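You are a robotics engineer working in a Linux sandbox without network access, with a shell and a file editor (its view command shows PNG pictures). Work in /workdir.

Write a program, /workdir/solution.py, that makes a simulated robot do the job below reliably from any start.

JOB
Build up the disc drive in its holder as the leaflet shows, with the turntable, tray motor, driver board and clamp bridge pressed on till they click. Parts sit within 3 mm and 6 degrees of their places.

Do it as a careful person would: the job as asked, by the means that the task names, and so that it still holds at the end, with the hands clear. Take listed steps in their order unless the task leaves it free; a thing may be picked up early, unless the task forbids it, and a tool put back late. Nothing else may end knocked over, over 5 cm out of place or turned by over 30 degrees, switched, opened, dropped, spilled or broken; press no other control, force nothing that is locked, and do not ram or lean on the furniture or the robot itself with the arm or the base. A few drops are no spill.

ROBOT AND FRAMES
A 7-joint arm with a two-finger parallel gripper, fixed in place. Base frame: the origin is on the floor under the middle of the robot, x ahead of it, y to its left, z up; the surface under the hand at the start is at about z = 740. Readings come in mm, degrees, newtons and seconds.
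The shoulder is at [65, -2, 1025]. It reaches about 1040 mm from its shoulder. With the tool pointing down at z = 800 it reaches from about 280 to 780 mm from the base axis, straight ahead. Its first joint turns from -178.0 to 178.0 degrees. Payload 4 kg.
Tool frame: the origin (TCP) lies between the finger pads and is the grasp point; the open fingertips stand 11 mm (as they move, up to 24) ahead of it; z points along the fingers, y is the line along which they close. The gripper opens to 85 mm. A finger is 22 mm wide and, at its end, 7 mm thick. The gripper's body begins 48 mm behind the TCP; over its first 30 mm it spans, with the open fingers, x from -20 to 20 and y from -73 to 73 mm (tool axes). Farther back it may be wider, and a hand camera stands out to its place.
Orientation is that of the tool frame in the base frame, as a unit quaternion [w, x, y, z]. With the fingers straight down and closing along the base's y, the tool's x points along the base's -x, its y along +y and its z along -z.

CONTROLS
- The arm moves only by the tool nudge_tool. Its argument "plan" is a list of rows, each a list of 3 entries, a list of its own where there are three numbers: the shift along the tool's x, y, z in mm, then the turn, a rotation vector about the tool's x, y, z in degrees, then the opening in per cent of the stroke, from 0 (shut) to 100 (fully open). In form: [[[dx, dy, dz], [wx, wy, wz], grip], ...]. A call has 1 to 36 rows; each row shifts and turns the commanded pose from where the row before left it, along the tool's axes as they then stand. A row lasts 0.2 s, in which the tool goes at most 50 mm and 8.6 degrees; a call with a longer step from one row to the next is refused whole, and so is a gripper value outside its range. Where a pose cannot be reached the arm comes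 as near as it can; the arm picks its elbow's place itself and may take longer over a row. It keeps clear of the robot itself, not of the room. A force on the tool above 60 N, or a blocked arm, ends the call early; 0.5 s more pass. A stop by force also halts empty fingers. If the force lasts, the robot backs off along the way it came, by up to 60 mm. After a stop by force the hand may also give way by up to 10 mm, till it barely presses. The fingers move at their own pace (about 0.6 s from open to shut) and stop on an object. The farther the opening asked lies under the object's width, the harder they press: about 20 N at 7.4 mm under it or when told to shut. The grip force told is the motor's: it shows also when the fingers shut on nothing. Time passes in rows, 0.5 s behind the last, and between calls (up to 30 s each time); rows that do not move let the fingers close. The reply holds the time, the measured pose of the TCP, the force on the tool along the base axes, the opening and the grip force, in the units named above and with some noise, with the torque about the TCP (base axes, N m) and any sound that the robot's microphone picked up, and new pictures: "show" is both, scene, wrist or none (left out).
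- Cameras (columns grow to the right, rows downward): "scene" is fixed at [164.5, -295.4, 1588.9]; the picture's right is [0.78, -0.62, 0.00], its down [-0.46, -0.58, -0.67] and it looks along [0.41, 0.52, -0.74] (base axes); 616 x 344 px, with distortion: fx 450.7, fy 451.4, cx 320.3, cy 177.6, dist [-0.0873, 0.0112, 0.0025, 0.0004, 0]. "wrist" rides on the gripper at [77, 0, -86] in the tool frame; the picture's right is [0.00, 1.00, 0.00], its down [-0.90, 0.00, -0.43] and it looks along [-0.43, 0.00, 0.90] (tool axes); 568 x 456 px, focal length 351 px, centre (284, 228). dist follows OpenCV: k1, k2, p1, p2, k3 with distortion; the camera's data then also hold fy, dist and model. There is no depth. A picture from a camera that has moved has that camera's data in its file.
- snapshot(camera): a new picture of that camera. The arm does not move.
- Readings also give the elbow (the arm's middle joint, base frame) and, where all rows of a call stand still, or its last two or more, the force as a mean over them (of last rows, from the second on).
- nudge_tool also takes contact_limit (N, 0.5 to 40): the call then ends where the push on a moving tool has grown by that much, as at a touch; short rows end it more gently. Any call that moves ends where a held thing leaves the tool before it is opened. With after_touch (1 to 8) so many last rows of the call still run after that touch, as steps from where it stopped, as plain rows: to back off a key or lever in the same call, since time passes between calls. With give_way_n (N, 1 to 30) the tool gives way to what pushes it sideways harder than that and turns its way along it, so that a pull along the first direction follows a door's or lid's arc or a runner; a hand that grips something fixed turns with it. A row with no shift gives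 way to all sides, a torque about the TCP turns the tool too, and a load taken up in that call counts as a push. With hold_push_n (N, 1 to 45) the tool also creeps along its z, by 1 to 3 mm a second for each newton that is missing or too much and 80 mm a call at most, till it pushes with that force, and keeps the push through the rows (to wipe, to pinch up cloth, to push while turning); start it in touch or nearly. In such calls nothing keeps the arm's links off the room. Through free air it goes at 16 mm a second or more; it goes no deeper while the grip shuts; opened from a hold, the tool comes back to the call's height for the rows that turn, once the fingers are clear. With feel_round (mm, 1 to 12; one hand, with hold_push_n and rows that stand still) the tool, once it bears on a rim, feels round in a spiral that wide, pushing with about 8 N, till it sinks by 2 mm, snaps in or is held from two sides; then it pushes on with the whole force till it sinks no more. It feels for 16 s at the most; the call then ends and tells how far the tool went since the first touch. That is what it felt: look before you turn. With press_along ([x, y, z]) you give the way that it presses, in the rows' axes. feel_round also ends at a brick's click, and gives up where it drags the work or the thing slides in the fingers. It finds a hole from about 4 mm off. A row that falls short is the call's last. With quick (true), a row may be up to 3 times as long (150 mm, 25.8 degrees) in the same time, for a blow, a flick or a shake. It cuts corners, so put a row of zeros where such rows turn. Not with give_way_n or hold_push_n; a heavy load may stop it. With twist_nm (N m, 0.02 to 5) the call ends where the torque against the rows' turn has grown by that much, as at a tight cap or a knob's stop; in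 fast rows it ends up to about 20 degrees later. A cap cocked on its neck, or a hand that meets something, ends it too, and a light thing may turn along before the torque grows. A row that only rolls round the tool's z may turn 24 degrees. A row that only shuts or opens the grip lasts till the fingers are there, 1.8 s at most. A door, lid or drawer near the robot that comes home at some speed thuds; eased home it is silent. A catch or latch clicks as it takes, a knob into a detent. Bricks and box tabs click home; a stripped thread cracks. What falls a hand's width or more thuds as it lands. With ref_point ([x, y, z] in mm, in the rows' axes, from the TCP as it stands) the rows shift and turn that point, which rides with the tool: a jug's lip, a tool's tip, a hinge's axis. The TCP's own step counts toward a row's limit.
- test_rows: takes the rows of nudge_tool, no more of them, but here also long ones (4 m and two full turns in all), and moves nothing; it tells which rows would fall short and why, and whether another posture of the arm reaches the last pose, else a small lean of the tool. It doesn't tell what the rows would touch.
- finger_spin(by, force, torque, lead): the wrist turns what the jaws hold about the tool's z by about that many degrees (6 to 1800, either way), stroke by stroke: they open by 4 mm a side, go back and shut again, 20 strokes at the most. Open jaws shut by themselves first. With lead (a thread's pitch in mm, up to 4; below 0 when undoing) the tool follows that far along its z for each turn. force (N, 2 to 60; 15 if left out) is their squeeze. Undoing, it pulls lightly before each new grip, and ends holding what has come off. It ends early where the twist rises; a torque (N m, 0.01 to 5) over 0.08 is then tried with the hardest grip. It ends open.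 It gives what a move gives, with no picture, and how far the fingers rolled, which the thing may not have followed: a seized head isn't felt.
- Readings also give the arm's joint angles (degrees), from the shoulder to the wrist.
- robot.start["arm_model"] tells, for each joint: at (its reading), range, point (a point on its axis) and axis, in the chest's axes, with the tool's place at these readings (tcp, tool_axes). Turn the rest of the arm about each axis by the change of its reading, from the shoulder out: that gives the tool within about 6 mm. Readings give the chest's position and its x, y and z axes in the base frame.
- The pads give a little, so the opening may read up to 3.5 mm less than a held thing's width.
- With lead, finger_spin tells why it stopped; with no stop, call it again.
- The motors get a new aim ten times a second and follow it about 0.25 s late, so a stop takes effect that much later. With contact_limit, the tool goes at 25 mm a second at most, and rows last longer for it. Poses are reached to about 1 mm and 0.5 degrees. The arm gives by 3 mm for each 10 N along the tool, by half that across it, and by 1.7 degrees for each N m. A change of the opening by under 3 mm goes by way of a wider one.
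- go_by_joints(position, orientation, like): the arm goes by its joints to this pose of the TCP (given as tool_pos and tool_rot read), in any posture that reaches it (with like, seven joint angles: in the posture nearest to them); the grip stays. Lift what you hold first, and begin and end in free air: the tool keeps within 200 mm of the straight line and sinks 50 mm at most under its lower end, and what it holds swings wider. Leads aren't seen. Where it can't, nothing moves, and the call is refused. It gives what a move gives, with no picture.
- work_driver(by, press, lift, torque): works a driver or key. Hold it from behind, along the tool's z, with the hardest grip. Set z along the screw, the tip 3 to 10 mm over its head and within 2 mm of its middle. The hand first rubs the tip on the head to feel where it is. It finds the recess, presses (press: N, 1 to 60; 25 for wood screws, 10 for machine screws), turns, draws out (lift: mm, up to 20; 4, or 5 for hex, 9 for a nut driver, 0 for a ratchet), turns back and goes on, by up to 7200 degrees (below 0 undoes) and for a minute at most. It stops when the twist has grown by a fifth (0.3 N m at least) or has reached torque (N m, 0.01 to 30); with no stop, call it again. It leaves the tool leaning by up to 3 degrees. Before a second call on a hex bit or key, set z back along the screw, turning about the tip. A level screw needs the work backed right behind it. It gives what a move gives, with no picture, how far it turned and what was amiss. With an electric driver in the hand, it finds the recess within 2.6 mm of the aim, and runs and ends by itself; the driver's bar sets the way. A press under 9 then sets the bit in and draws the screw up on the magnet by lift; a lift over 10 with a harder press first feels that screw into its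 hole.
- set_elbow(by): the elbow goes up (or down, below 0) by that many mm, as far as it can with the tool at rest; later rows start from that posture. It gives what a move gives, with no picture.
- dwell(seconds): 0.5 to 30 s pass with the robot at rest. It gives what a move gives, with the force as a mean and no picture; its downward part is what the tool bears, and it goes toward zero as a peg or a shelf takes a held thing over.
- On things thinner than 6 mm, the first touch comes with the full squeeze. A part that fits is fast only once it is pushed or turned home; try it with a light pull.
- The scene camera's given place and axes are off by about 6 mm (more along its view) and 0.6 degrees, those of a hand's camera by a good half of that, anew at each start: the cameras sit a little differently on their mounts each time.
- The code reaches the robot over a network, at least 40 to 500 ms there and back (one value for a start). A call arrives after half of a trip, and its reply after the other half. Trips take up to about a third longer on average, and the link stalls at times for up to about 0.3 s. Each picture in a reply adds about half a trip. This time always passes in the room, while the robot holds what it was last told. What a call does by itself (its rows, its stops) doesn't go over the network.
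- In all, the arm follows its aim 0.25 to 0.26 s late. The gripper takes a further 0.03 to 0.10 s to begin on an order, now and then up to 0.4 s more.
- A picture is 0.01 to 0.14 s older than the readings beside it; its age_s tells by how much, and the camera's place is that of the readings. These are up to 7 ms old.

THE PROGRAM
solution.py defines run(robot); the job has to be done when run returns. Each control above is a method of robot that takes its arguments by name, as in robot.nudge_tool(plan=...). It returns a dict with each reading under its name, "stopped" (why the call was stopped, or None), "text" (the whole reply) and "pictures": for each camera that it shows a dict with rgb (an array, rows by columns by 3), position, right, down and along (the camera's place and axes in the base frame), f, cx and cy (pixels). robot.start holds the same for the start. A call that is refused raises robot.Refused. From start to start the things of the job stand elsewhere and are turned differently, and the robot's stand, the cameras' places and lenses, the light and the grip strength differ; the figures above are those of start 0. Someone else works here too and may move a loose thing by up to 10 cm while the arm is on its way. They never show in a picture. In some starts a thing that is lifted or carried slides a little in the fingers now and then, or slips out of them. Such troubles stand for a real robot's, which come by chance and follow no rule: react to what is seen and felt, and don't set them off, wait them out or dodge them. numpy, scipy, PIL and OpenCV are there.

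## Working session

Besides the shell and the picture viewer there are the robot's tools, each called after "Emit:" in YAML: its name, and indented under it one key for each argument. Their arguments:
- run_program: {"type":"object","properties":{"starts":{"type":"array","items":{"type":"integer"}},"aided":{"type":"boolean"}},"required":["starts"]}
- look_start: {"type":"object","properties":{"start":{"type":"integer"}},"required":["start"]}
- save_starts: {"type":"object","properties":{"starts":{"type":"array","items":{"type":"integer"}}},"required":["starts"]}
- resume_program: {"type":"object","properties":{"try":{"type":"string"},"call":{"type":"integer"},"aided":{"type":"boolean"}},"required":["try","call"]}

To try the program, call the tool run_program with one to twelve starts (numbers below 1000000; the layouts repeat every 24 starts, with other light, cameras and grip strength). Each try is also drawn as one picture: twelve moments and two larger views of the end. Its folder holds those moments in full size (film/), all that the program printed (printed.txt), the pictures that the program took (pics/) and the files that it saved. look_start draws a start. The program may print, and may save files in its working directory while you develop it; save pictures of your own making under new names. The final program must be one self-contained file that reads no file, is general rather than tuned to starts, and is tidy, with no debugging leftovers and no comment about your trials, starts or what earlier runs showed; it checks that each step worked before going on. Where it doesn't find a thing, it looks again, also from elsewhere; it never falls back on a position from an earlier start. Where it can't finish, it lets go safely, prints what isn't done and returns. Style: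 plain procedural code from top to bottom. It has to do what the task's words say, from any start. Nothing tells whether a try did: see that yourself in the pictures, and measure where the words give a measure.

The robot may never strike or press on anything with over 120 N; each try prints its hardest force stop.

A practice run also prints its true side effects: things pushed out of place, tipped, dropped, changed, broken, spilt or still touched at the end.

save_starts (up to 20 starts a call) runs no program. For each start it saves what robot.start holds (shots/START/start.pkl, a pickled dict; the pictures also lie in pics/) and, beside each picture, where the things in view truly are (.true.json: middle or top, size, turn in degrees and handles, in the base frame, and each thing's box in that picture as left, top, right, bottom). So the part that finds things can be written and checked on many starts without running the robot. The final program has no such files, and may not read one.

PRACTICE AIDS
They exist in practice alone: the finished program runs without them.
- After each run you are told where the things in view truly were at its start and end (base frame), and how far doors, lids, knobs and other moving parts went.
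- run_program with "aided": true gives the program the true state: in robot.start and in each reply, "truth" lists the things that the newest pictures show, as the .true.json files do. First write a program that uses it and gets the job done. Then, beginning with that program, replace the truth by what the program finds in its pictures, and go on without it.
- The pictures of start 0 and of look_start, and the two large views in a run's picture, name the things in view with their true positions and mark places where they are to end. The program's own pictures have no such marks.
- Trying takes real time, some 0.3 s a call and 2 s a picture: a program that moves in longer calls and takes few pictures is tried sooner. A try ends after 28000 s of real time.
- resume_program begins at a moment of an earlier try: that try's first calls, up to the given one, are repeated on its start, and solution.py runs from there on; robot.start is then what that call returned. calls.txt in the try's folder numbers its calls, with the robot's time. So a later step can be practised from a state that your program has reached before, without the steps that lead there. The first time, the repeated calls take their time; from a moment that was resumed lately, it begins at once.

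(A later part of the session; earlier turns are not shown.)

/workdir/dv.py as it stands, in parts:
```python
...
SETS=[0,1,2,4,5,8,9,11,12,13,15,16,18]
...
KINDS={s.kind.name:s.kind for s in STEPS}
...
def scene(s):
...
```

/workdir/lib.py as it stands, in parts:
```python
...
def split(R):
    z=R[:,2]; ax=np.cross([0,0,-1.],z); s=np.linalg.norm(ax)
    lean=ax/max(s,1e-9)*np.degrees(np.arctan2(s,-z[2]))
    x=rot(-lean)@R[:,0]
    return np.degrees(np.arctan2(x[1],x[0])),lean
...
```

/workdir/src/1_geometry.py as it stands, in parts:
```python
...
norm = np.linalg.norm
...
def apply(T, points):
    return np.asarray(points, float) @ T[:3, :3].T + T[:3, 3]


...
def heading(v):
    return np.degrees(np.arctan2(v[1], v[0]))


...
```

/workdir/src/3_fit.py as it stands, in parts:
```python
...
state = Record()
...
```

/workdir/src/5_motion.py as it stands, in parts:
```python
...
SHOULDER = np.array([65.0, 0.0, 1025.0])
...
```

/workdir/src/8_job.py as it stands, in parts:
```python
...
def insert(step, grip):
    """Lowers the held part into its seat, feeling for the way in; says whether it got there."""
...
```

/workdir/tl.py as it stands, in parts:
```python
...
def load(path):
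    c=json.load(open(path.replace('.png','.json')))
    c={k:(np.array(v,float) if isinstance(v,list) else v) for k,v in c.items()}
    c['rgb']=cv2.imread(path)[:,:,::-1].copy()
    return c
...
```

```bash
cd /workdir; cat src/6_grip.py src/7_look.py
```

```text
# ---------------------------------------------------------------- choosing a grip

MARGIN_COSTS = {0: 12.0, 1: 2.0, 2: 0.6, 3: 0.25, 6: 0.1}
PITCHES = (0, 8, -8, 16, -16, 25, -25, 35, -35, 45, -45, 55, -55, 65, -65, 75, -75, 90, -90, 105, -105, 125, -125, 145, -145)
RELEASE_SPARE = 2.5


def surface_points(shapes, step):
    points = []
    for s in shapes:
        last = np.ceil((s.high - s.low) / step).astype(int)
        index = np.array(list(np.ndindex(*last + 1)))
        points.append(s.low + index[((index == 0) | (index == last)).any(1)] / last * (s.high - s.low))
    return np.vstack(points)


@lru_cache(None)
def pad_points(gap, inner_gap):
    return surface_points(finger_shapes(gap, inner_gap)[::4], 2.8)


@lru_cache(None)
def hand_points(gap, inner_gap):
    """Points all over the hand, while the fingers move between two openings."""
    return np.vstack([pad_points(gap, inner_gap), surface_points(finger_shapes(gap), 8), surface_points(BODY_SHAPES, 20)])


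def widened(heights):
    """A height map with everything on it grown sideways by each of the margins."""
    return np.stack([cv2.dilate(np.float32(heights), cv2.getStructuringElement(cv2.MORPH_ELLIPSE, (2 * m + 1,) * 2))
                     for m in MARGIN_COSTS], -1)


def crowding(obstacles, points):
    """The cost of having points near or inside the obstacles."""
    inside = np.clip((on_grid(state.ground, obstacles, points) - points[:, 2:]) / 2, 0, 1)
    return np.sqrt(inside.sum(0)) @ list(MARGIN_COSTS.values())


def unknown_heights(part, views):
    """The height map, with all that the views show round a part and that is neither table nor board."""
    ground, middle = state.ground, apply(part.T, part.kind.model.middle)
    first = np.maximum(np.round(middle[:2] - 140 - ground.low).astype(int), 0)
    window = np.s_[first[1]:first[1] + 280, first[0]:first[0] + 280]
    grid = Record(low=ground.xy[window][0, 0], cell=ground.cell, xy=ground.xy[window])
    floors = np.full(grid.xy.shape[:2], 'table')
    for fixture in state.boards:
        floors[from_above(fixture.kind.model, fixture.T, grid)[0] > 0] = fixture.kind.colour
    taken = np.zeros(floors.shape, bool)
    for floor, z in (('table', 3), ('grey', 11), ('black', 11)):
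        strange, seen = np.ones(floors.shape), np.zeros(floors.shape)
        for view in views:
            clear = onto_grid(view, np.float32(without(view.clear, view, part, 3)), grid, state.table_z + z) > 0.99
            match = onto_grid(view, colour_map(view, floor), grid, state.table_z + z)
            strange, seen = np.where(clear, np.minimum(strange, 1 - match), strange), seen + clear
        level = ground.most[window] < state.table_z + z
        taken |= (floors == floor) & level & (strange > 0.7) & (seen > 0)
    taken = cv2.morphologyEx(np.uint8(taken), cv2.MORPH_OPEN, np.ones((2, 2)))
    wide = cv2.morphologyEx(cv2.morphologyEx(taken, cv2.MORPH_CLOSE, np.ones((3, 3))), cv2.MORPH_OPEN, np.ones((45, 45)))
    heights = ground.heights.copy()
    heights[window] = np.maximum(heights[window] + 20.0 * taken, (state.table_z + 60.0) * wide)
    return heights


def both_ways(thing, T):
    """Poses that look the same as T, but for a turn about the thing's z."""
    if thing.turns is ROUND:
        level = unit(np.cross(UP, T[:3, 2])) if angle_between(T[:3, 2], UP) > 1 else T[:3, 1]
        T = T @ pose(R=rot(z=heading(level @ T[:3, :3]) - 90))
    return [T, T @ pose(2 * thing.model.middle, rot(y=180))][:2 if thing.reversible else 1]


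def tool_on(hold, depth, pitch, angle):
    """The tool's pose in the frame of the thing that it grips."""
    R = tool_turn(angle, hold.pitch + pitch)
    return pose(hold.at - R[:, 2] * (fingertip(hold.width) - depth), R)


@lru_cache(None)
def meets_own_part(name, number, depth, pitch, angle):
    """Whether the pads would strike other places of the thing that they are to grip."""
    thing = next(s.kind for s in STEPS if s.kind.name == name)
    hold = thing.holds[number]
    G = tool_on(hold, depth, pitch, angle)
    points = apply(G, pad_points(hold.width + 12, hold.width + 5) + [0, 0, 0.3])
    points = np.vstack([points, apply(G, [(x, y, fingertip(hold.width)) for x in (-11, 0, 11)
                                          for y in (-hold.width / 2 - 3, hold.width / 2 + 3)])])
    return (cast(thing.model, points, -G[:3, 2]) < np.inf).any()


def stance_cost(T, obstacles, hold, spare, limit):
    """The cost of having the tool here with `spare` between each pad and the thing; inf from the limit on."""
    lean = np.degrees(np.arccos(np.clip(-T[2, 2], -1, 1)))
    cost = 0.01 * lean + 6 * abs(T[2, 1]) + 0.002 * abs(wrap(heading(T[:3, 0]) - heading(T[:3, 3])))
    if lean < 60 and cost < limit:
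        cost += crowding(obstacles, apply(T, hand_points(hold.width + 2 * spare, hold.width)))
        if cost < limit and reachable(T) and reachable(at_travel_height(T)):
            return cost
    return np.inf


def ends_at_seat(thing, hold, tools, seat, obstacles, limit):
    """For each way to have the tool on a thing: the cost of seating it, and its pose there."""
    ends = sorted(((stance_cost(T @ G, obstacles, hold, RELEASE_SPARE, limit), angle, T)
                   for T in both_ways(thing, seat) for angle, G in tools.items()), key=lambda end: end[0])
    best = {}
    for angle, G in tools.items():
        cost, other, T = next(end for end in ends if (end[1] - angle) % 360 in thing.turns)
        best[angle] = cost, T @ tools[other] @ inv(G)
    return best


def tilt_of(thing, T):
    """How far a thing is tilted from the way it should rest."""
    tilt = angle_between(T[:3, 2], UP)
    return abs(90 - tilt) if thing is ROD else min(tilt, 180 - tilt) if thing.reversible else tilt


def end_aside(thing, hold, G):
    """The cost of setting a gripped thing down on the free spot, as level as can be, and its pose there."""
    ends = []
    for pitch in (0, 8, -8, 16, -16, 25, -25, 35, -35, 45):
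        tool = pose(R=tool_turn(heading(state.free_spot - SHOULDER), pitch))
        T = tool @ inv(G)
        bottom = apply(T, thing.model.points)[:, 2].min()
        drop = max(bottom + 0.5 - apply(tool, hand_points(hold.width + 2 * RELEASE_SPARE, hold.width))[:, 2].min(), 0)
        T = shifted(T, state.free_spot - [*apply(T, thing.model.middle)[:2], bottom - drop])
        if reachable(T @ G):
            ends.append((0.25 * tilt_of(thing, T) + 0.5 * drop + 0.01 * abs(pitch), T))
    return min(ends, key=lambda end: end[0], default=(np.inf, None))


def plan_grip(part, obstacles, seat=None, limit=np.inf):
    """The cheapest way to grip a part and bring it to a seat, or else to the free spot; None from the limit on."""
    thing, best = part.kind, None
    at_seat, starts = widened(state.ground.heights), both_ways(part.kind, part.T)
    choices = [(2.5 * number + 0.5 * rank + (0.01 if seat is None else 0.04) * abs(pitch), number, depth, pitch)
               for number, hold in enumerate(thing.holds) for rank, depth in enumerate(hold.depths) for pitch in PITCHES]
    for own, number, depth, pitch in sorted(choices):
        hold = thing.holds[number]
        tools = {angle: tool_on(hold, depth, pitch, angle) for angle in hold.angles if own < limit
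                 and not meets_own_part(thing.name, number, depth, pitch, 0 if thing.turns is ROUND else angle)}
        if not any((T @ G)[2, 2] < -0.5 for T in starts for G in tools.values()):
            continue
        if seat is not None:
            ends = ends_at_seat(thing, hold, tools, seat, at_seat, limit - own)
        elif thing.turns is ROUND:
            cost, T = end_aside(thing, hold, tools[0])
            ends = {angle: (cost, T if T is None else T @ pose(R=rot(z=-angle))) for angle in tools}
        else:
            ends = {angle: end_aside(thing, hold, G) for angle, G in tools.items()}
        for (angle, G), T, (spare, extra) in product(tools.items(), starts, ((6, 0), (3, 0.8))):
            cost = own + extra + ends[angle][0] + 4 * sum(is_near(T @ G, failed, 8, 25) for failed in state.failed_grips)
            cost += stance_cost(T @ G, obstacles, hold, spare, limit - cost) if cost < limit else 0
            if cost < limit:
                limit = cost
                best = Record(cost=cost, kind=thing, width=hold.width, spare=spare, start=T @ G, in_hand=inv(G),
                              end=ends[angle][1], to_seat=seat is not None)
    return best


def choose_grip(part, seat):
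    """A part goes straight to its seat if it can be gripped well for that; else it is first set down level."""
    obstacles = widened(unknown_heights(part, part.views))
    awkward = part.kind.step < 2 and part.kind is not ROD and tilt_of(part.kind, part.T) > 9
    direct = plan_grip(part, obstacles, seat)
    direct_cost = direct.cost + 8 * awkward if direct else np.inf
    if direct_cost < 7 or direct and not awkward and norm((middle_of(part) - state.free_spot)[:2]) < 30:
        return direct
    return plan_grip(part, obstacles, limit=direct_cost - 5) or direct


# ---------------------------------------------------------------- looking round

TABLE_LOW, TABLE_HIGH = np.array([270.0, -360.0]), np.array([980.0, 660.0])
FRAME_VIEWS = ((0, 25, 230), (0, 0, 200), (-90, 0, 200), (-90, 30, 200), (90, 30, 200), (90, 0, 200))
CLOSE_VIEWS = ((-25, -55), (45, 0), (-25, 55))
SURE, LIKELY, POSSIBLE = 0.42, 0.25, 0.1


def survey(shift=0.0):
    """Pictures of the whole table, row by row."""
    views = []
    for row, x in enumerate((400, 530, 660, 780)):
        for y in (-200, -30, 140, 310, 480)[::(-1) ** row]:
            T = camera_over(np.array([x - shift, y + shift, state.table_z]), 320)
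            if T is not None:
                if not views:
                    move_by_joints(T)
                views.append(view_from(T))
        raise_elbow()
    return views


def measure_frame(views):
    """Finds the frame, looks at it from all sides, and fits both it and the camera's mount."""
    frame = find_fixture(FRAME, views, TABLE_LOW, TABLE_HIGH)
    if frame.score < 0.05:
        return None
    middle = frame.T[:3, 3]
    poses = [camera_at(middle, height, heading(middle - SHOULDER) + psi, pitch) for psi, pitch, height in FRAME_VIEWS]
    close = [view_from(T) for T in poses if reachable(T)]
    raise_elbow()
    views = close + [view for view in views if is_clear(view, project(view, apply(frame.T, FRAME.model.points))).mean() > 0.5]
    slack = (20, 20, 20, 0.02, 0.02, 20)
    T = fit(FRAME.model, frame.T, views, (24, 16, 10, 4, 3), slack, calibrate=True)
    T = max((T, T @ pose(R=rot(z=180))), key=lambda T: agreement(FRAME, T, close))
    frame.T = fit(FRAME.model, T, views, (10, 4, 3, 3, 2, 2), slack, calibrate=True)
    if abs(frame.T[2, 3] - state.table_z - 8) < 1.5:
        frame.T[2, 3], slack = state.table_z + 8, (20, 20, 0.001, 0.001, 0.001, 20)
    frame.T = fit(FRAME.model, frame.T, views, (2, 2, 1.5, 1.5), slack, calibrate=True)
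    support = np.mean([edge_support(FRAME.model, frame.T, view)[0] for view in close])
    return frame if support > 0.55 else None


def map_table():
    """Finds what stays where it is: the frame, the two boards and the leaflet."""
    for shift in (0, 40):
        state.mount, state.hand_margin = np.eye(4), 12
        state.survey = survey(shift)
        state.table_shade = table_shade(state.survey)
        state.frame = measure_frame(state.survey)
        if state.frame:
            break
    else:
        raise Trouble('the drive frame was not found')
    state.table_z, state.hand_margin = state.frame.T[2, 3] - 8, 4
    state.boards = []
    for thing in (GREY_BOARD, DARK_BOARD):
        board = find_fixture(thing, state.survey, TABLE_LOW, TABLE_HIGH, [state.frame] + state.boards)
        if board.score > 0.15:
            state.boards.append(board)
    state.ground = make_grid(TABLE_LOW - 100, TABLE_HIGH + 150, 1.0)
    state.ground.heights = np.full(state.ground.xy.shape[:2], state.table_z)
    state.leaflet = find_leaflet(state.survey, TABLE_LOW, TABLE_HIGH + 70)
    for thing in [state.frame] + state.boards + state.leaflet:
        add_to_ground(thing)
    state.covers = [state.frame] + [board for board in state.boards if board.kind is GREY_BOARD]
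    state.free_spot = find_free_spot()


def find_free_spot():
    """A point of the bare table within easy reach, with as much room round it as there is."""
    grid = make_grid(TABLE_LOW, TABLE_HIGH, 4.0)
    bare = np.uint8(colour_on_grid(state.survey, 'table', grid, state.table_z) > 0.5)
    room = grid.cell * cv2.distanceTransform(np.pad(bare, 1), cv2.DIST_L2, 5)[1:-1, 1:-1]
    far = norm(grid.xy - SHOULDER[:2], axis=2)
    merit = np.minimum(room, 90) - 0.5 * np.maximum(abs(far - 430) - 50, 0) - 0.02 * abs(grid.xy[..., 1] - state.frame.T[1, 3])
    return np.r_[grid.xy[np.unravel_index(merit.argmax(), merit.shape)], state.table_z]


def forget(part):
    """Blanks a part out of the survey."""
    for view in state.survey:
        view.clear = without(view.clear, view, part, 4)
        view.edges, view.maps = view.edges * view.clear, {}


def loose_parts(thing, views, low, high, count, passed=()):
    """Possible parts of one kind, the best first; not those built in, nor those at the points passed over."""
    taken = [middle_of(part) for part in state.placed] + list(passed)
    return find_parts(thing, views, low, high, count * 2 if thing is ROD else count, taken)


def look_closely(thing, point):
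    """Looks for a part at and round a point from close by; gives the likeliest with its views, or None."""
    for _ in range(3):
        poses = [camera_over(point, 230 if thing.step >= 2 else 200, aside) for aside in CLOSE_VIEWS]
        views = [view_from(T) for T in poses if T is not None]
        found = loose_parts(thing, views, point[:2] - 130, point[:2] + 130, 3) if views else []
        part = max(found, key=lambda part: part.score + 0.1 * (norm(middle_of(part) - point) < 20), default=None)
        if part is None or part.score < POSSIBLE:
            return None
        if norm((middle_of(part) - point)[:2]) < 40:
            part = part if part.score > CONVINCING else polish(part, views)
            part.views = views
            return part
        point = middle_of(part)
    return None


def locate(thing, hint):
    """Finds a loose part: at the hint if there is one, else by the survey; surveys anew if it is not there."""
    seen = [look_closely(thing, hint)] if hint is not None else []
    for shift in (None, 40, -20)[hint is not None:]:
        if seen and seen[-1] and seen[-1].score > SURE:
            break
        if shift is not None:
            state.survey = survey(shift)
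        for guess in loose_parts(thing, state.survey, TABLE_LOW, TABLE_HIGH, 4)[:3]:
            if guess.score > POSSIBLE and not (seen and seen[-1] and seen[-1].score > SURE):
                seen.append(look_closely(thing, middle_of(guess)))
        if shift is not None and any(part and part.score > LIKELY for part in seen):
            break
    part = max(filter(None, seen), key=lambda part: part.score, default=None)
    if part is None or part.score < LIKELY:
        raise Trouble('no %s was found' % thing.name)
    forget(part)
    return part
```

```bash
cd /workdir; cat src/8_job.py dbg.py dv.py t6.py mk.sh ed.py
```

```text
# ---------------------------------------------------------------- handling the parts

def holds_part(grip):
    return max(grip.width - 5, 1.5) < state.reading['finger_gap'] < grip.width + 5


def check_held(grip):
    if not holds_part(grip):
        raise Mishap('the %s is not between the fingers' % grip.kind.name)


def let_go(spare=RELEASE_SPARE, **options):
    """Opens the fingers a little and draws them up."""
    move(gap=state.reading['finger_gap'] + 2 * spare, rest=4)
    move(shifted(state.tool, UP * 30), shift=8, rest=1, **options)


def pick(part, grip):
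    """Grips a part, if it still lies as it was seen, and lifts it."""
    T = grip.start
    back = unit(UP - T[:3, 1] * T[2, 1])
    travel(shifted(T, back * 26), gap=grip.width + 2 * grip.spare, rest=2, picture=True)
    seen = agreement(part.kind, part.T, [take_view()], state.covers)
    say('before grip', seen); keep('before', kind=part.kind.name, T=part.T)
    if seen < 0.2 * part.score and not any(norm(middle_of(part) - point) < 2 for point in state.doubted):
        state.doubted.append(middle_of(part))
        raise Mishap('the %s is no longer where it was seen' % part.kind.name)
    state.failed_grips.append(T)
    move(shifted(T, back * 16), shift=10)
    settle(shifted(T, back * 16))
    free = move(shifted(T, -back * 2 * (part.kind is ROD)), shift=4, contact_limit=3)
    say('down', free, T[:3, 3] - state.tool[:3, 3])
    if (state.tool[:3, 3] - T[:3, 3]) @ back > 2.2:
        move(shifted(state.tool, back * 25), shift=8)
        raise Mishap('the fingers met something on the way down')
    move(gap=0, rest=4)
    say('shut', state.reading['finger_gap'], state.reading['force'])
    if not holds_part(grip):
        raise Mishap('the fingers did not close on the %s' % part.kind.name)
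    grip.in_hand[:3, 3] += [1, 0, 1] * apply(inv(state.tool), T[:3, 3])
    move(shifted(state.tool, UP * 36), shift=6, rest=1, picture=True)
    look_in_hand(grip)
    state.failed_grips.pop()


def fit_in_hand(grip, T, view, slack):
    """A held part fitted to a view: it may only shift in the pads' plane and turn about the closing line."""
    if grip.kind is ROD:
        T = fit_rod(T, [view], [(*state.tool[:3, 0] / 2, 0, 0, 0)])
    axes = pose(apply(state.tool, (0, 0, fingertip(grip.width) - 4)), state.tool[:3, :3])
    T = fit(grip.kind.model, T, [view], (4, 3, 2, 1.5), (0.7, 0.3, slack, 0.3, 3 * slack, 0.5), axes)
    return edge_support(grip.kind.model, T, view)[0], T


def look_in_hand(grip):
    """Measures how a part sits in the fingers, also if it has slid or turned there."""
    check_held(grip)
    view, T = take_view(True), state.tool @ grip.in_hand
    keep('hand', grip=grip.in_hand, kind=grip.kind.name)
    support, best = fit_in_hand(grip, T, view, 0.1)
    first = support
    pad = pose(apply(state.tool, (0, 0, fingertip(grip.width) - 4)), state.tool[:3, :3])
    for x, z, turn in product((-6, -3, 0, 3, 6), (-2, 0, 2), (-10, 0, 10)) if support < 0.55 else ():
        other, fitted = fit_in_hand(grip, pad @ pose((x, 0, z), rot(y=turn)) @ inv(pad) @ T, view, 0.5)
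        other -= 0.1 + 0.01 * abs(z) + 0.004 * abs(turn)
        if other > support:
            support, best = other, fitted
    change = inv(pad) @ best @ inv(T) @ pad
    say('in hand', state.reading['finger_gap'], first, support, change[:3, 3], rotvec(change[:3, :3]))
    grip.in_hand = inv(state.tool) @ best


def set_aside(grip):
    """Sets the held part down on the free spot and lets go."""
    T = grip.end @ inv(grip.in_hand)
    travel(shifted(T, UP * 25), rest=1)
    check_held(grip)
    move(shifted(T, -UP * 4), shift=3, contact_limit=3)
    say('aside', state.tool[:3, 3] - T[:3, 3])
    let_go(6)


def heard(sound):
    return any(sound in line for line in state.sounds)


def insert(step, grip):
    """Lowers the held part into its seat, feeling for the way in; says whether it got there."""
    T = grip.end @ inv(grip.in_hand)
    move(shifted(T, UP * (step.entry + 2)), shift=5)
    settle(shifted(T, UP * (step.entry + 2)))
    state.sounds = []
    move(shifted(T, -UP * 3), shift=3, contact_limit=4)
    say('lowered', state.tool[:3, 3] - T[:3, 3], state.reading['force'])
    for force, options in ((6, {}), (8, {'feel_round': 3}), (16, {}))[:3 if step.clicks else 2]:
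        check_held(grip)
        if heard('snap') if step.clicks else state.tool[2, 3] - T[2, 3] < 1.2:
            break
        press(force, 2, **options)
        say('pushed', force, state.tool[:3, 3] - T[:3, 3], state.reading['force'])
    if norm(state.reading['force']) > 4:
        press(1, 2)
        say('eased', state.tool[:3, 3] - T[:3, 3], state.reading['force'])
    return heard('snap') if step.clicks else state.tool[2, 3] - T[2, 3] < max(2, step.entry / 3)


def build_in(step, grip):
    """Carries the held part to its seat and puts it in; after a miss it looks again and tries anew."""
    for _ in range(3):
        travel(shifted(grip.end @ inv(grip.in_hand), UP * (step.entry + 12)), rest=1, picture=True)
        look_in_hand(grip)
        if insert(step, grip):
            return let_go(picture=True)
        move(shifted(state.tool, UP * (step.entry + 6)), shift=4)
    raise Mishap('the %s would not go in' % step.kind.name)


def check_seated(step):
    """Looks at the part just let go from two sides; gives it as built in if it lies in its seat."""
    thing, seat = step.kind, state.frame.T @ step.seat
    middle, views = apply(seat, thing.model.middle), [take_view()]
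    keep('released', kind=thing.name, T=seat)
    side = -70 if last_joint(state.tool) > 0 else 70
    views.append(view_from(camera_at(middle, 170, split_turn(state.tool)[0] + side, 8)))
    keep('seat', kind=thing.name, T=seat)
    part = Record(kind=thing, T=fit(thing.model, seat, views, (5, 4, 3, 2, 1.5), (2, 2, 2, 1, 1, 2), covers=state.covers))
    support = np.mean([edge_support(thing.model, part.T, view, state.covers)[0] for view in views])
    off = norm(middle_of(part) - middle)
    say('seated', support, agreement(thing, part.T, views, state.covers), (middle_of(part) - middle) @ state.frame.T[:3, :3], rotvec(part.T[:3, :3] @ seat[:3, :3].T))
    if support < 0.3 or off > 2.5 or not is_near(part.T, seat, np.inf, 5):
        raise Mishap('the %s is not seen in its seat' % thing.name)
    return Record(kind=thing, T=seat)


def recover(grip):
    """After a mishap: puts down whatever is still held. Gives the point near which the part should be."""
    point = np.r_[state.tool[:2, 3], state.table_z + 8]
    if grip and state.gap == 0 and holds_part(grip):
        grip.end = end_aside(grip.kind, grip, inv(grip.in_hand))[1]
        set_aside(grip)
        return state.free_spot
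    let_go()
    return point


def install(step):
    """Does one step of the leaflet."""
    hint, state.failed_grips, state.doubted = None, [], []
    for _ in range(7):
        grip = None
        try:
            raise_elbow()
            part = locate(step.kind, hint)
            grip = choose_grip(part, state.frame.T @ step.seat)
            if grip is None:
                raise Trouble('the %s cannot be reached' % step.kind.name)
            say(step.kind.name, part.score, middle_of(part), 'tilt', tilt_of(part.kind, part.T), 'cost', grip.cost, grip.to_seat, grip.width, grip.spare, split_turn(grip.start), split_turn(grip.end @ inv(grip.in_hand)))
            pick(part, grip)
            if grip.to_seat:
                build_in(step, grip)
                return check_seated(step)
            set_aside(grip)
            hint = state.free_spot
        except Mishap as mishap:
            say('MISHAP', mishap)
            print('Trying again:', mishap)
            hint = recover(grip)
    raise Trouble('the %s could not be put in' % step.kind.name)


def begin(robot):
    state.robot, state.gap, state.table_z = robot, STROKE, 740.0
    state.sounds, state.placed, state.offsets, state.leaflet = [], [], [], []
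    note(robot.start)
    map_table()
    say('frame', state.frame.T[:3, 3], heading(state.frame.T[:3, 0]), len(state.boards), 'spot', state.free_spot)


def run(robot):
    begin(robot)
    for step in STEPS[len(state.placed):]:
        part = install(step)
        state.placed.append(part)
        state.covers.append(part)
        add_to_ground(part)
    view_from(camera_over(state.frame.T[:3, 3], 230))


import pickle, time, os, traceback, glob
np.set_printoptions(precision=2, suppress=True, linewidth=200)
LOG = []
OUT = open('say.txt', 'w')
CALLS = [0]
def _f(v):
    if isinstance(v, (float, np.floating)): return '%.2f' % v
    if isinstance(v, tuple): return '(' + ' '.join(map(_f, v)) + ')'
    return str(v)
def say(*a):
    print('%d:%.0f/%.0f' % (CALLS[0], state.reading['time'], time.process_time()), *map(_f, a), file=OUT, flush=True)
def keep(tag, **more):
    r = state.reading
    d = {k: v for k, v in r.items() if k != 'pictures'}
    if 'wrist' in (r.get('pictures') or {}):
        d['cam'] = dict(r['pictures']['wrist']); d['cam']['rgb'] = np.asarray(d['cam']['rgb'], np.uint8)
    if LOG and LOG[-1]['time'] == d['time'] and LOG[-1]['tag'] == 'view': LOG.pop()
    d.update(tag=tag, tool=state.tool, call=CALLS[0], **pickle.loads(pickle.dumps(more))); LOG.append(d)
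_view_from = view_from
def view_from(T):
    v = _view_from(T); keep('view'); return v
_note = note
_KNOWN = ('time', 'tool_', 'force', 'moment', 'finger_', 'joint', 'elbow', 'chest', 'truth', 'mean force')
def note(reading):
    _note(reading); CALLS[0] += 1
    odd = [l[:130] for l in reading['text'].split('\n') if l and not l.startswith(_KNOWN) and 'as much as was asked' not in l]
    if odd: say('   >>', *odd)
_KINDS = {k.name: k for k in [s.kind for s in STEPS] + [FRAME, GREY_BOARD, DARK_BOARD, LEAFLET]}
class _P(pickle.Pickler):
    def persistent_id(self, o):
        if isinstance(o, Record) and hasattr(o, 'holds'): return ('kind', o.name)
        if isinstance(o, Record) and hasattr(o, 'focal'):
            return ('view', dict(given=o.given, focal=o.focal, centre=o.centre, clear=np.packbits(o.clear), image=np.uint8(o.image + 0.5)))
        if o is state.robot or o is state.reading: return ('none', None)
class _U(pickle.Unpickler):
    def persistent_load(self, p):
        if p[0] == 'kind': return _KINDS[p[1]]
        if p[0] == 'view':
            v = Record(**p[1], shades=None, maps={}); v.image = np.float32(v.image); v.clear = np.unpackbits(v.clear).reshape(v.image.shape[:2])
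            v.edges = (edge_field(v.image) * v.clear).astype(np.complex64); return v
def checkpoint():
    d = dict(vars(state)); d['ground'] = np.float32(state.ground.heights); d['calls'] = CALLS[0]
    _P(open('ck_%d.pkl' % CALLS[0], 'wb')).dump(d); say('---- checkpoint', len(state.placed))
_install = install
def install(step):
    checkpoint(); return _install(step)
_begin = begin
def begin(robot):
    if robot.start['time'] < 1:
        CALLS[0] = -1
        return _begin(robot)
    d = _U(open(open('/workdir/resume.txt').read().strip(), 'rb')).load(); vars(state).update(d)
    state.robot = robot; _note(robot.start); CALLS[0] = d['calls']
    state.ground = make_grid(TABLE_LOW - 100, TABLE_HIGH + 150, 1.0); state.ground.heights = np.float64(d['ground']); add_to_ground(state.frame)
_run = run
def run(robot):
    try:
        _run(robot)
    except Exception:
        traceback.print_exc(file=OUT); print(traceback.format_exc()[-300:])
    OUT.flush()
    pickle.dump((LOG, dict(mount=state.mount, offset=state.offset, table_z=state.table_z, shade=state.table_shade, frame=state.frame.T, leaflet=[l.T for l in state.leaflet],
                           boards=[(b.kind.name, b.T) for b in state.boards])), open('log.pkl', 'wb'))
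"""dev helpers: loads src/*.py into this namespace"""
import glob,pickle,json,time,sys,os
from tl import grid,save
for _f in sorted(glob.glob('/workdir/src/[0-9]*.py')): exec(compile(open(_f).read(),_f,'exec'))
np.set_printoptions(precision=2,suppress=True,linewidth=160)
def reset(h=None):
    state.offset=np.zeros(3); state.mount=np.eye(4) if h is None else pose(h[:3],rot(*h[3:])); state.hand_margin=12; state.leaflet=[]
def mount6(): return np.r_[state.mount[:3,3],rotvec(state.mount[:3,:3])]
def desc(T): return '(%.2f %.2f %.2f yaw %.1f tilt %.1f)'%(*T[:3,3],heading(T[:3,0]),angle_between(T[:3,2],UP))
def show(view,items=(),s=3,at=None,size=120,gam=0.7,mask=False):
    im=(255*(view.image/255.)**gam).astype(np.uint8)
    if mask: im[view.clear==0,0]=160
    im=cv2.resize(im,None,fx=s,fy=s,interpolation=cv2.INTER_CUBIC)
    for k,(m,T) in enumerate(items):
        for u in visible_edges(m,T,view)[1]: cv2.circle(im,tuple(np.round((u+0.5)*s-0.5).astype(int)),1 if s>2.5 else 0,[(255,0,255),(0,255,0),(255,255,0)][k%3] if len(items)<4 else (255,0,255),-1)
    if at is not None:
        c=(project(view,at)+0.5)*s
        im=cv2.getRectSubPix(im,(int(size*s)//2*2+1,int(size*s)//2*2+1),(float(round(c[0])),float(round(c[1]))))
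    return im
SETS=[0,1,2,4,5,8,9,11,12,13,15,16,18]
def data(s): return pickle.load(open(glob.glob(f'/workdir/runs/01[01]_start{s}/log.pkl')[0],'rb'))
KINDS={s.kind.name:s.kind for s in STEPS}
def frame_truth(TR): return np.array([t for t in TR if t['name']=='drive frame'][0]['centre'][:2]+[748.])
def setup(s):
    L,TR=data(s); reset(); state.offset,state.mount,F=pickle.load(open('/workdir/v/cal.pkl','rb'))[s]; state.hand_margin=4
    return L,TR,F
def V_(r): return make_view(r['cam'],r['finger_gap'])
def label(im,t):
    im=np.ascontiguousarray(im); cv2.putText(im,t,(2,12),0,0.42,(255,255,0),1); return im
def perr(K,A,B):
    d=norm(apply(A,K.model.middle)-apply(B,K.model.middle))
    a=angle_between(A[:3,2],B[:3,2]); a=min(a,180-a) if K.reversible else a
    if K.turns is not ROUND: b=abs(wrap(heading(A[:3,0])-heading(B[:3,0]))); a=max(a,min(b,180-b) if len(K.turns)==2 else b)
    return d,a
def scene(s):
    L,TR,F=setup(s); state.table_z=F[2,3]-8
    V=[V_(r) for r in L[1:13]]; state.table_shade=table_shade(V)
    f=f'/workdir/v/fix{s}.pkl'
    if not os.path.exists(f): pickle.dump([find_fixture(K,V,(280,-350),(1000,680),[Record(T=F)]).T for K in(GREY_BOARD,DARK_BOARD)]+[find_leaflet(V,(280,-350),(1050,680))[0].T],open(f,'wb'))
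    fx=[Record(kind=K,T=T) for K,T in zip((FRAME,GREY_BOARD,DARK_BOARD,LEAFLET),[F]+pickle.load(open(f,'rb')))]
    state.ground=make_grid((170,-460),(1130,810),1.0); state.ground.heights=np.full(state.ground.xy.shape[:2],state.table_z)
    for t in fx: add_to_ground(t)
    state.leaflet=fx[3:]; state.boards=fx[1:3]; state.placed=[]; state.frame=fx[0]; state.covers=fx[:2]; state.fixtures=fx
    return L,TR,F,V
def runlog(r):
    L,S=pickle.load(open(glob.glob(f'/workdir/runs/{r}*/log.pkl')[0],'rb'))
    state.offset,state.mount,state.table_z,state.table_shade=S['offset'],S['mount'],S['table_z'],S['shade']; state.hand_margin=4
    state.frame=Record(kind=FRAME,T=S['frame']); state.boards=[Record(kind=GREY_BOARD if 'grey' in n else DARK_BOARD,T=T) for n,T in S['boards']]
    state.ground=make_grid((170,-460),(1130,810),1.0); state.ground.heights=np.full(state.ground.xy.shape[:2],state.table_z)
    for t in [state.frame]+state.boards: add_to_ground(t)
    state.leaflet=[Record(kind=LEAFLET,T=T) for T in S.get('leaflet',[])]; [add_to_ground(t) for t in state.leaflet]; state.covers=[state.frame]+state.boards[:1]; state.placed=[]
    return L
from dv import *
RES=pickle.load(open('v/seed.pkl','rb'))
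for s in map(int,sys.argv[1:]):
    L,TR,F,V=scene(s); state.survey=V; state.free_spot=find_free_spot(); state.failed_grips=[]; used=set(); o=[]; t=time.time()
    for st in STEPS:
        K=st.kind
        c=[r for r in RES[s] if r[1]==K.name and r[0] not in used]
        if c:
            i,n,T,*_=c[0]; used.add(i)
            part=Record(kind=K,T=T,views=[V_(L[i]),V_(L[i+1])])
            if L[i]['tag']['tilt']==0 and K not in(BRIDGE,DECK) and tilt_of(K,T)<8: part.T=levelled(K,T)
            g=choose_grip(part,F@st.seat)
            if g is None: o.append(K.name+' NONE')
            elif g.cost>4.5 or not g.to_seat: o.append('%s t%.0f %s c%.1f w%.0f/%d lean %.0f>%.0f%s'%(K.name,tilt_of(K,part.T),'seat' if g.to_seat else 'ASIDE',g.cost,g.width,g.spare,norm(split_turn(g.start)[1]),norm(split_turn(g.end@inv(g.in_hand))[1]),'' if g.to_seat else ' res %.0f'%tilt_of(K,g.end)))
        add_to_ground(Record(kind=K,T=F@st.seat))
    print(s,state.free_spot[:2],' | '.join(o),'%.0fs'%(time.time()-t),flush=True)
#!/bin/bash
cat src/[0-9]*.py "$@" > solution.py
def edit(p,*pairs):
    p='/workdir/'+p; s=open(p).read()
    for a,b in zip(pairs[::2],pairs[1::2]):
        assert a in s,(p,a[:60])
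        s=s.replace(a,b)
    open(p,'w').write(s)
def redef(p,name,text):
    """replaces the top-level def `name` (with decorators kept) by text"""
    import re
    p='/workdir/'+p; s=open(p).read()
    i=s.index('def '+name+'('); m=re.search(r'\n\n\n(?=\S)|\n*\Z',s[i:])
    open(p,'w').write(s[:i]+text.strip('\n')+s[i+m.start():] if text.strip() else s[:i]+s[i+m.end():])
```

```bash
cd /workdir; export OMP_NUM_THREADS=1 OPENBLAS_NUM_THREADS=1; cat > t13.py <<'E'
from dv import *
import json
# overview of frames and far parts in all known layouts
for f in sorted(glob.glob('/workdir/shots/*/pics/000_scene.true.json'),key=lambda f:int(f.split('/')[3])):
    s=int(f.split('/')[3]); TR=json.load(open(f)); TR=TR if isinstance(TR,list) else TR.get('things',TR)
    o=[]
    for t in TR:
        c=np.array(t['centre']); r=norm(c[:2]-SHOULDER[:2])
        if t['name']=='drive frame': o.insert(0,'FRAME %.0f,%.0f r%.0f yaw%.0f'%(c[0],c[1],r,t.get('yaw',t.get('turn',0))))
        elif r>715 and any(k in t['name'] for k in('bridge','deck','driver','sled','rod','gear','damper','motor','turnt','clamper')): o.append('%s r%.0f az%.0f y%.0f t%.0f'%(t['name'].split()[-1],r,heading(c-SHOULDER),t.get('yaw',t.get('turn',0)),t.get('tilt',0)))
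    print(s,' | '.join(o))
E
python t13.py; ls shots | tr '\n' ' '; python -c "
import json;d=json.load(open('/workdir/shots/1/pics/000_scene.true.json'));print(d[:2] if isinstance(d,list) else str(d)[:600])"
```

```text
0 deck r734 az47 y90 t13 | turntable r738 az24 y114 t0 | bridge r786 az39 y-90 t0
1 FRAME 670,300 r675 yaw-90 | damper r819 az-0 y-45 t0 | sled r812 az4 y82 t0 | board r716 az3 y-90 t1 | bridge r767 az38 y-118 t0
2 
3 damper r725 az-2 y104 t0
4 FRAME 620,300 r631 yaw-90 | rod r835 az31 y-166 t11 | sled r740 az-1 y50 t0 | gear r791 az26 y153 t0 | bridge r852 az37 y-91 t0
5 damper r722 az-8 y-11 t0 | turntable r720 az1 y152 t0 | bridge r754 az42 y-78 t0
6 FRAME 570,250 r563 yaw-90 | damper r800 az3 y-85 t0 | bridge r715 az40 y-100 t0
7 damper r728 az-6 y16 t0 | bridge r717 az29 y-91 t0
8 
9 damper r717 az16 y-56 t0 | gear r800 az-13 y-135 t0
10 FRAME 570,250 r563 yaw-90 | bridge r771 az36 y-105 t0
11 damper r736 az-11 y35 t0 | damper r748 az14 y-98 t0 | gear r779 az3 y-130 t0
12 
13 FRAME 670,200 r637 yaw-90 | damper r782 az8 y-12 t90 | gear r779 az22 y88 t0 | board r739 az-4 y-91 t1 | bridge r819 az33 y-81 t0
14 bridge r732 az38 y-76 t0
15 FRAME 570,100 r515 yaw-90 | gear r794 az-13 y31 t0 | gear r730 az-16 y34 t0
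16 damper r727 az6 y-173 t0 | gear r755 az1 y-66 t0 | clamper r716 az16 y-147 t0 | turntable r776 az27 y114 t0 | bridge r760 az39 y-91 t0
17 damper r755 az27 y-62 t0 | sled r735 az-5 y-151 t0
18 damper r744 az-14 y74 t0 | bridge r719 az30 y-97 t0
19 
0 1 10 11 12 13 14 15 16 17 18 19 2 3 4 5 6 7 8 9 {'time_s': 0.0, 'things': [{'name': 'orange damper', 'centre': [430.0, 167.0, 745.0], 'size': [15.0, 14.0, 11.0], 'yaw': -74.0, 'tilt': 0, 'foot_top_z': [740.0, 751.0], 'box': [262, 246, 270, 254]}, {'name': 'orange damper', 'centre': [884.0, -4.0, 745.0], 'size': [15.0, 14.0, 11.0], 'yaw': -45.0, 'tilt': 0, 'foot_top_z': [740.0, 751.0], 'box': [461, 205, 468, 212]}, {'name': 'blue damper', 'centre': [591.0, 54.0, 753.0], 'size': [15.0, 14.0, 11.0], 'yaw': 55.0, 'tilt': 0, 'foot_top_z': [748.0, 759.0], 'box': [353, 241, 361, 249]}, {'name': 'blue damper', 'centre': [536.0, 178.0, 745.0], 'size
```

```bash
cd /workdir; export OMP_NUM_THREADS=1 OPENBLAS_NUM_THREADS=1; cat > t14.py <<'E'
from dv import *
RES=pickle.load(open('v/seed.pkl','rb'))
for s in SETS:
    L,TR,F,V=scene(s)
    o=['FRAME %.0f,%.0f'%tuple(F[:2,3])]
    for i,n,T,*_ in RES[s]:
        c=apply(T,KINDS[n].model.middle); r=norm(c[:2]-SHOULDER[:2])
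        if n in('motor deck','driver board','clamp bridge','laser sled','guide rod') and r>690: o.append('%s r%.0f az%.0f closing%.0f'%(n,r,heading(c-SHOULDER),abs((heading(T[:3,1])-heading(c-SHOULDER)+90)%180-90)))
    lf=state.leaflet[0].T
    print(s,' | '.join(o),'leaflet',lf[:2,3].round(),round(heading(lf[:3,0])))
E
python t14.py
```

```text
0 FRAME 570,300 | motor deck r734 az47 closing47 | clamp bridge r786 az39 closing39 leaflet [791. 315.] -88
1 FRAME 670,300 | driver board r716 az3 closing3 | laser sled r812 az4 closing12 | motor deck r699 az45 closing32 | clamp bridge r768 az38 closing66 leaflet [881. 354.] -95
2 FRAME 570,151 | laser sled r695 az13 closing5 leaflet [794. 166.] -91
4 FRAME 620,300 | laser sled r740 az-1 closing39 | guide rod r835 az31 closing73 | clamp bridge r853 az37 closing38 | motor deck r704 az49 closing20 leaflet [843. 307.] -91
5 FRAME 570,250 | clamp bridge r754 az41 closing29 leaflet [756. 264.] -88
8 FRAME 570,150 leaflet [790. 123.] -89
9 FRAME 620,151 leaflet [844. 114.] -90
11 FRAME 620,200 leaflet [840. 298.] -92
12 FRAME 570,151 | guide rod r693 az-16 closing28 | clamp bridge r701 az28 closing24 leaflet [786. 170.] -91
13 FRAME 670,200 | driver board r739 az-4 closing2 | clamp bridge r819 az33 closing24 | motor deck r715 az42 closing42 leaflet [889. 167.] -91
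15 FRAME 570,100 leaflet [786.  99.] -90
16 FRAME 620,250 | clamp bridge r760 az39 closing40 | motor deck r707 az49 closing14 leaflet [818. 324.] -88
18 FRAME 570,150 | clamp bridge r719 az30 closing37 leaflet [791. 155.] -91
```

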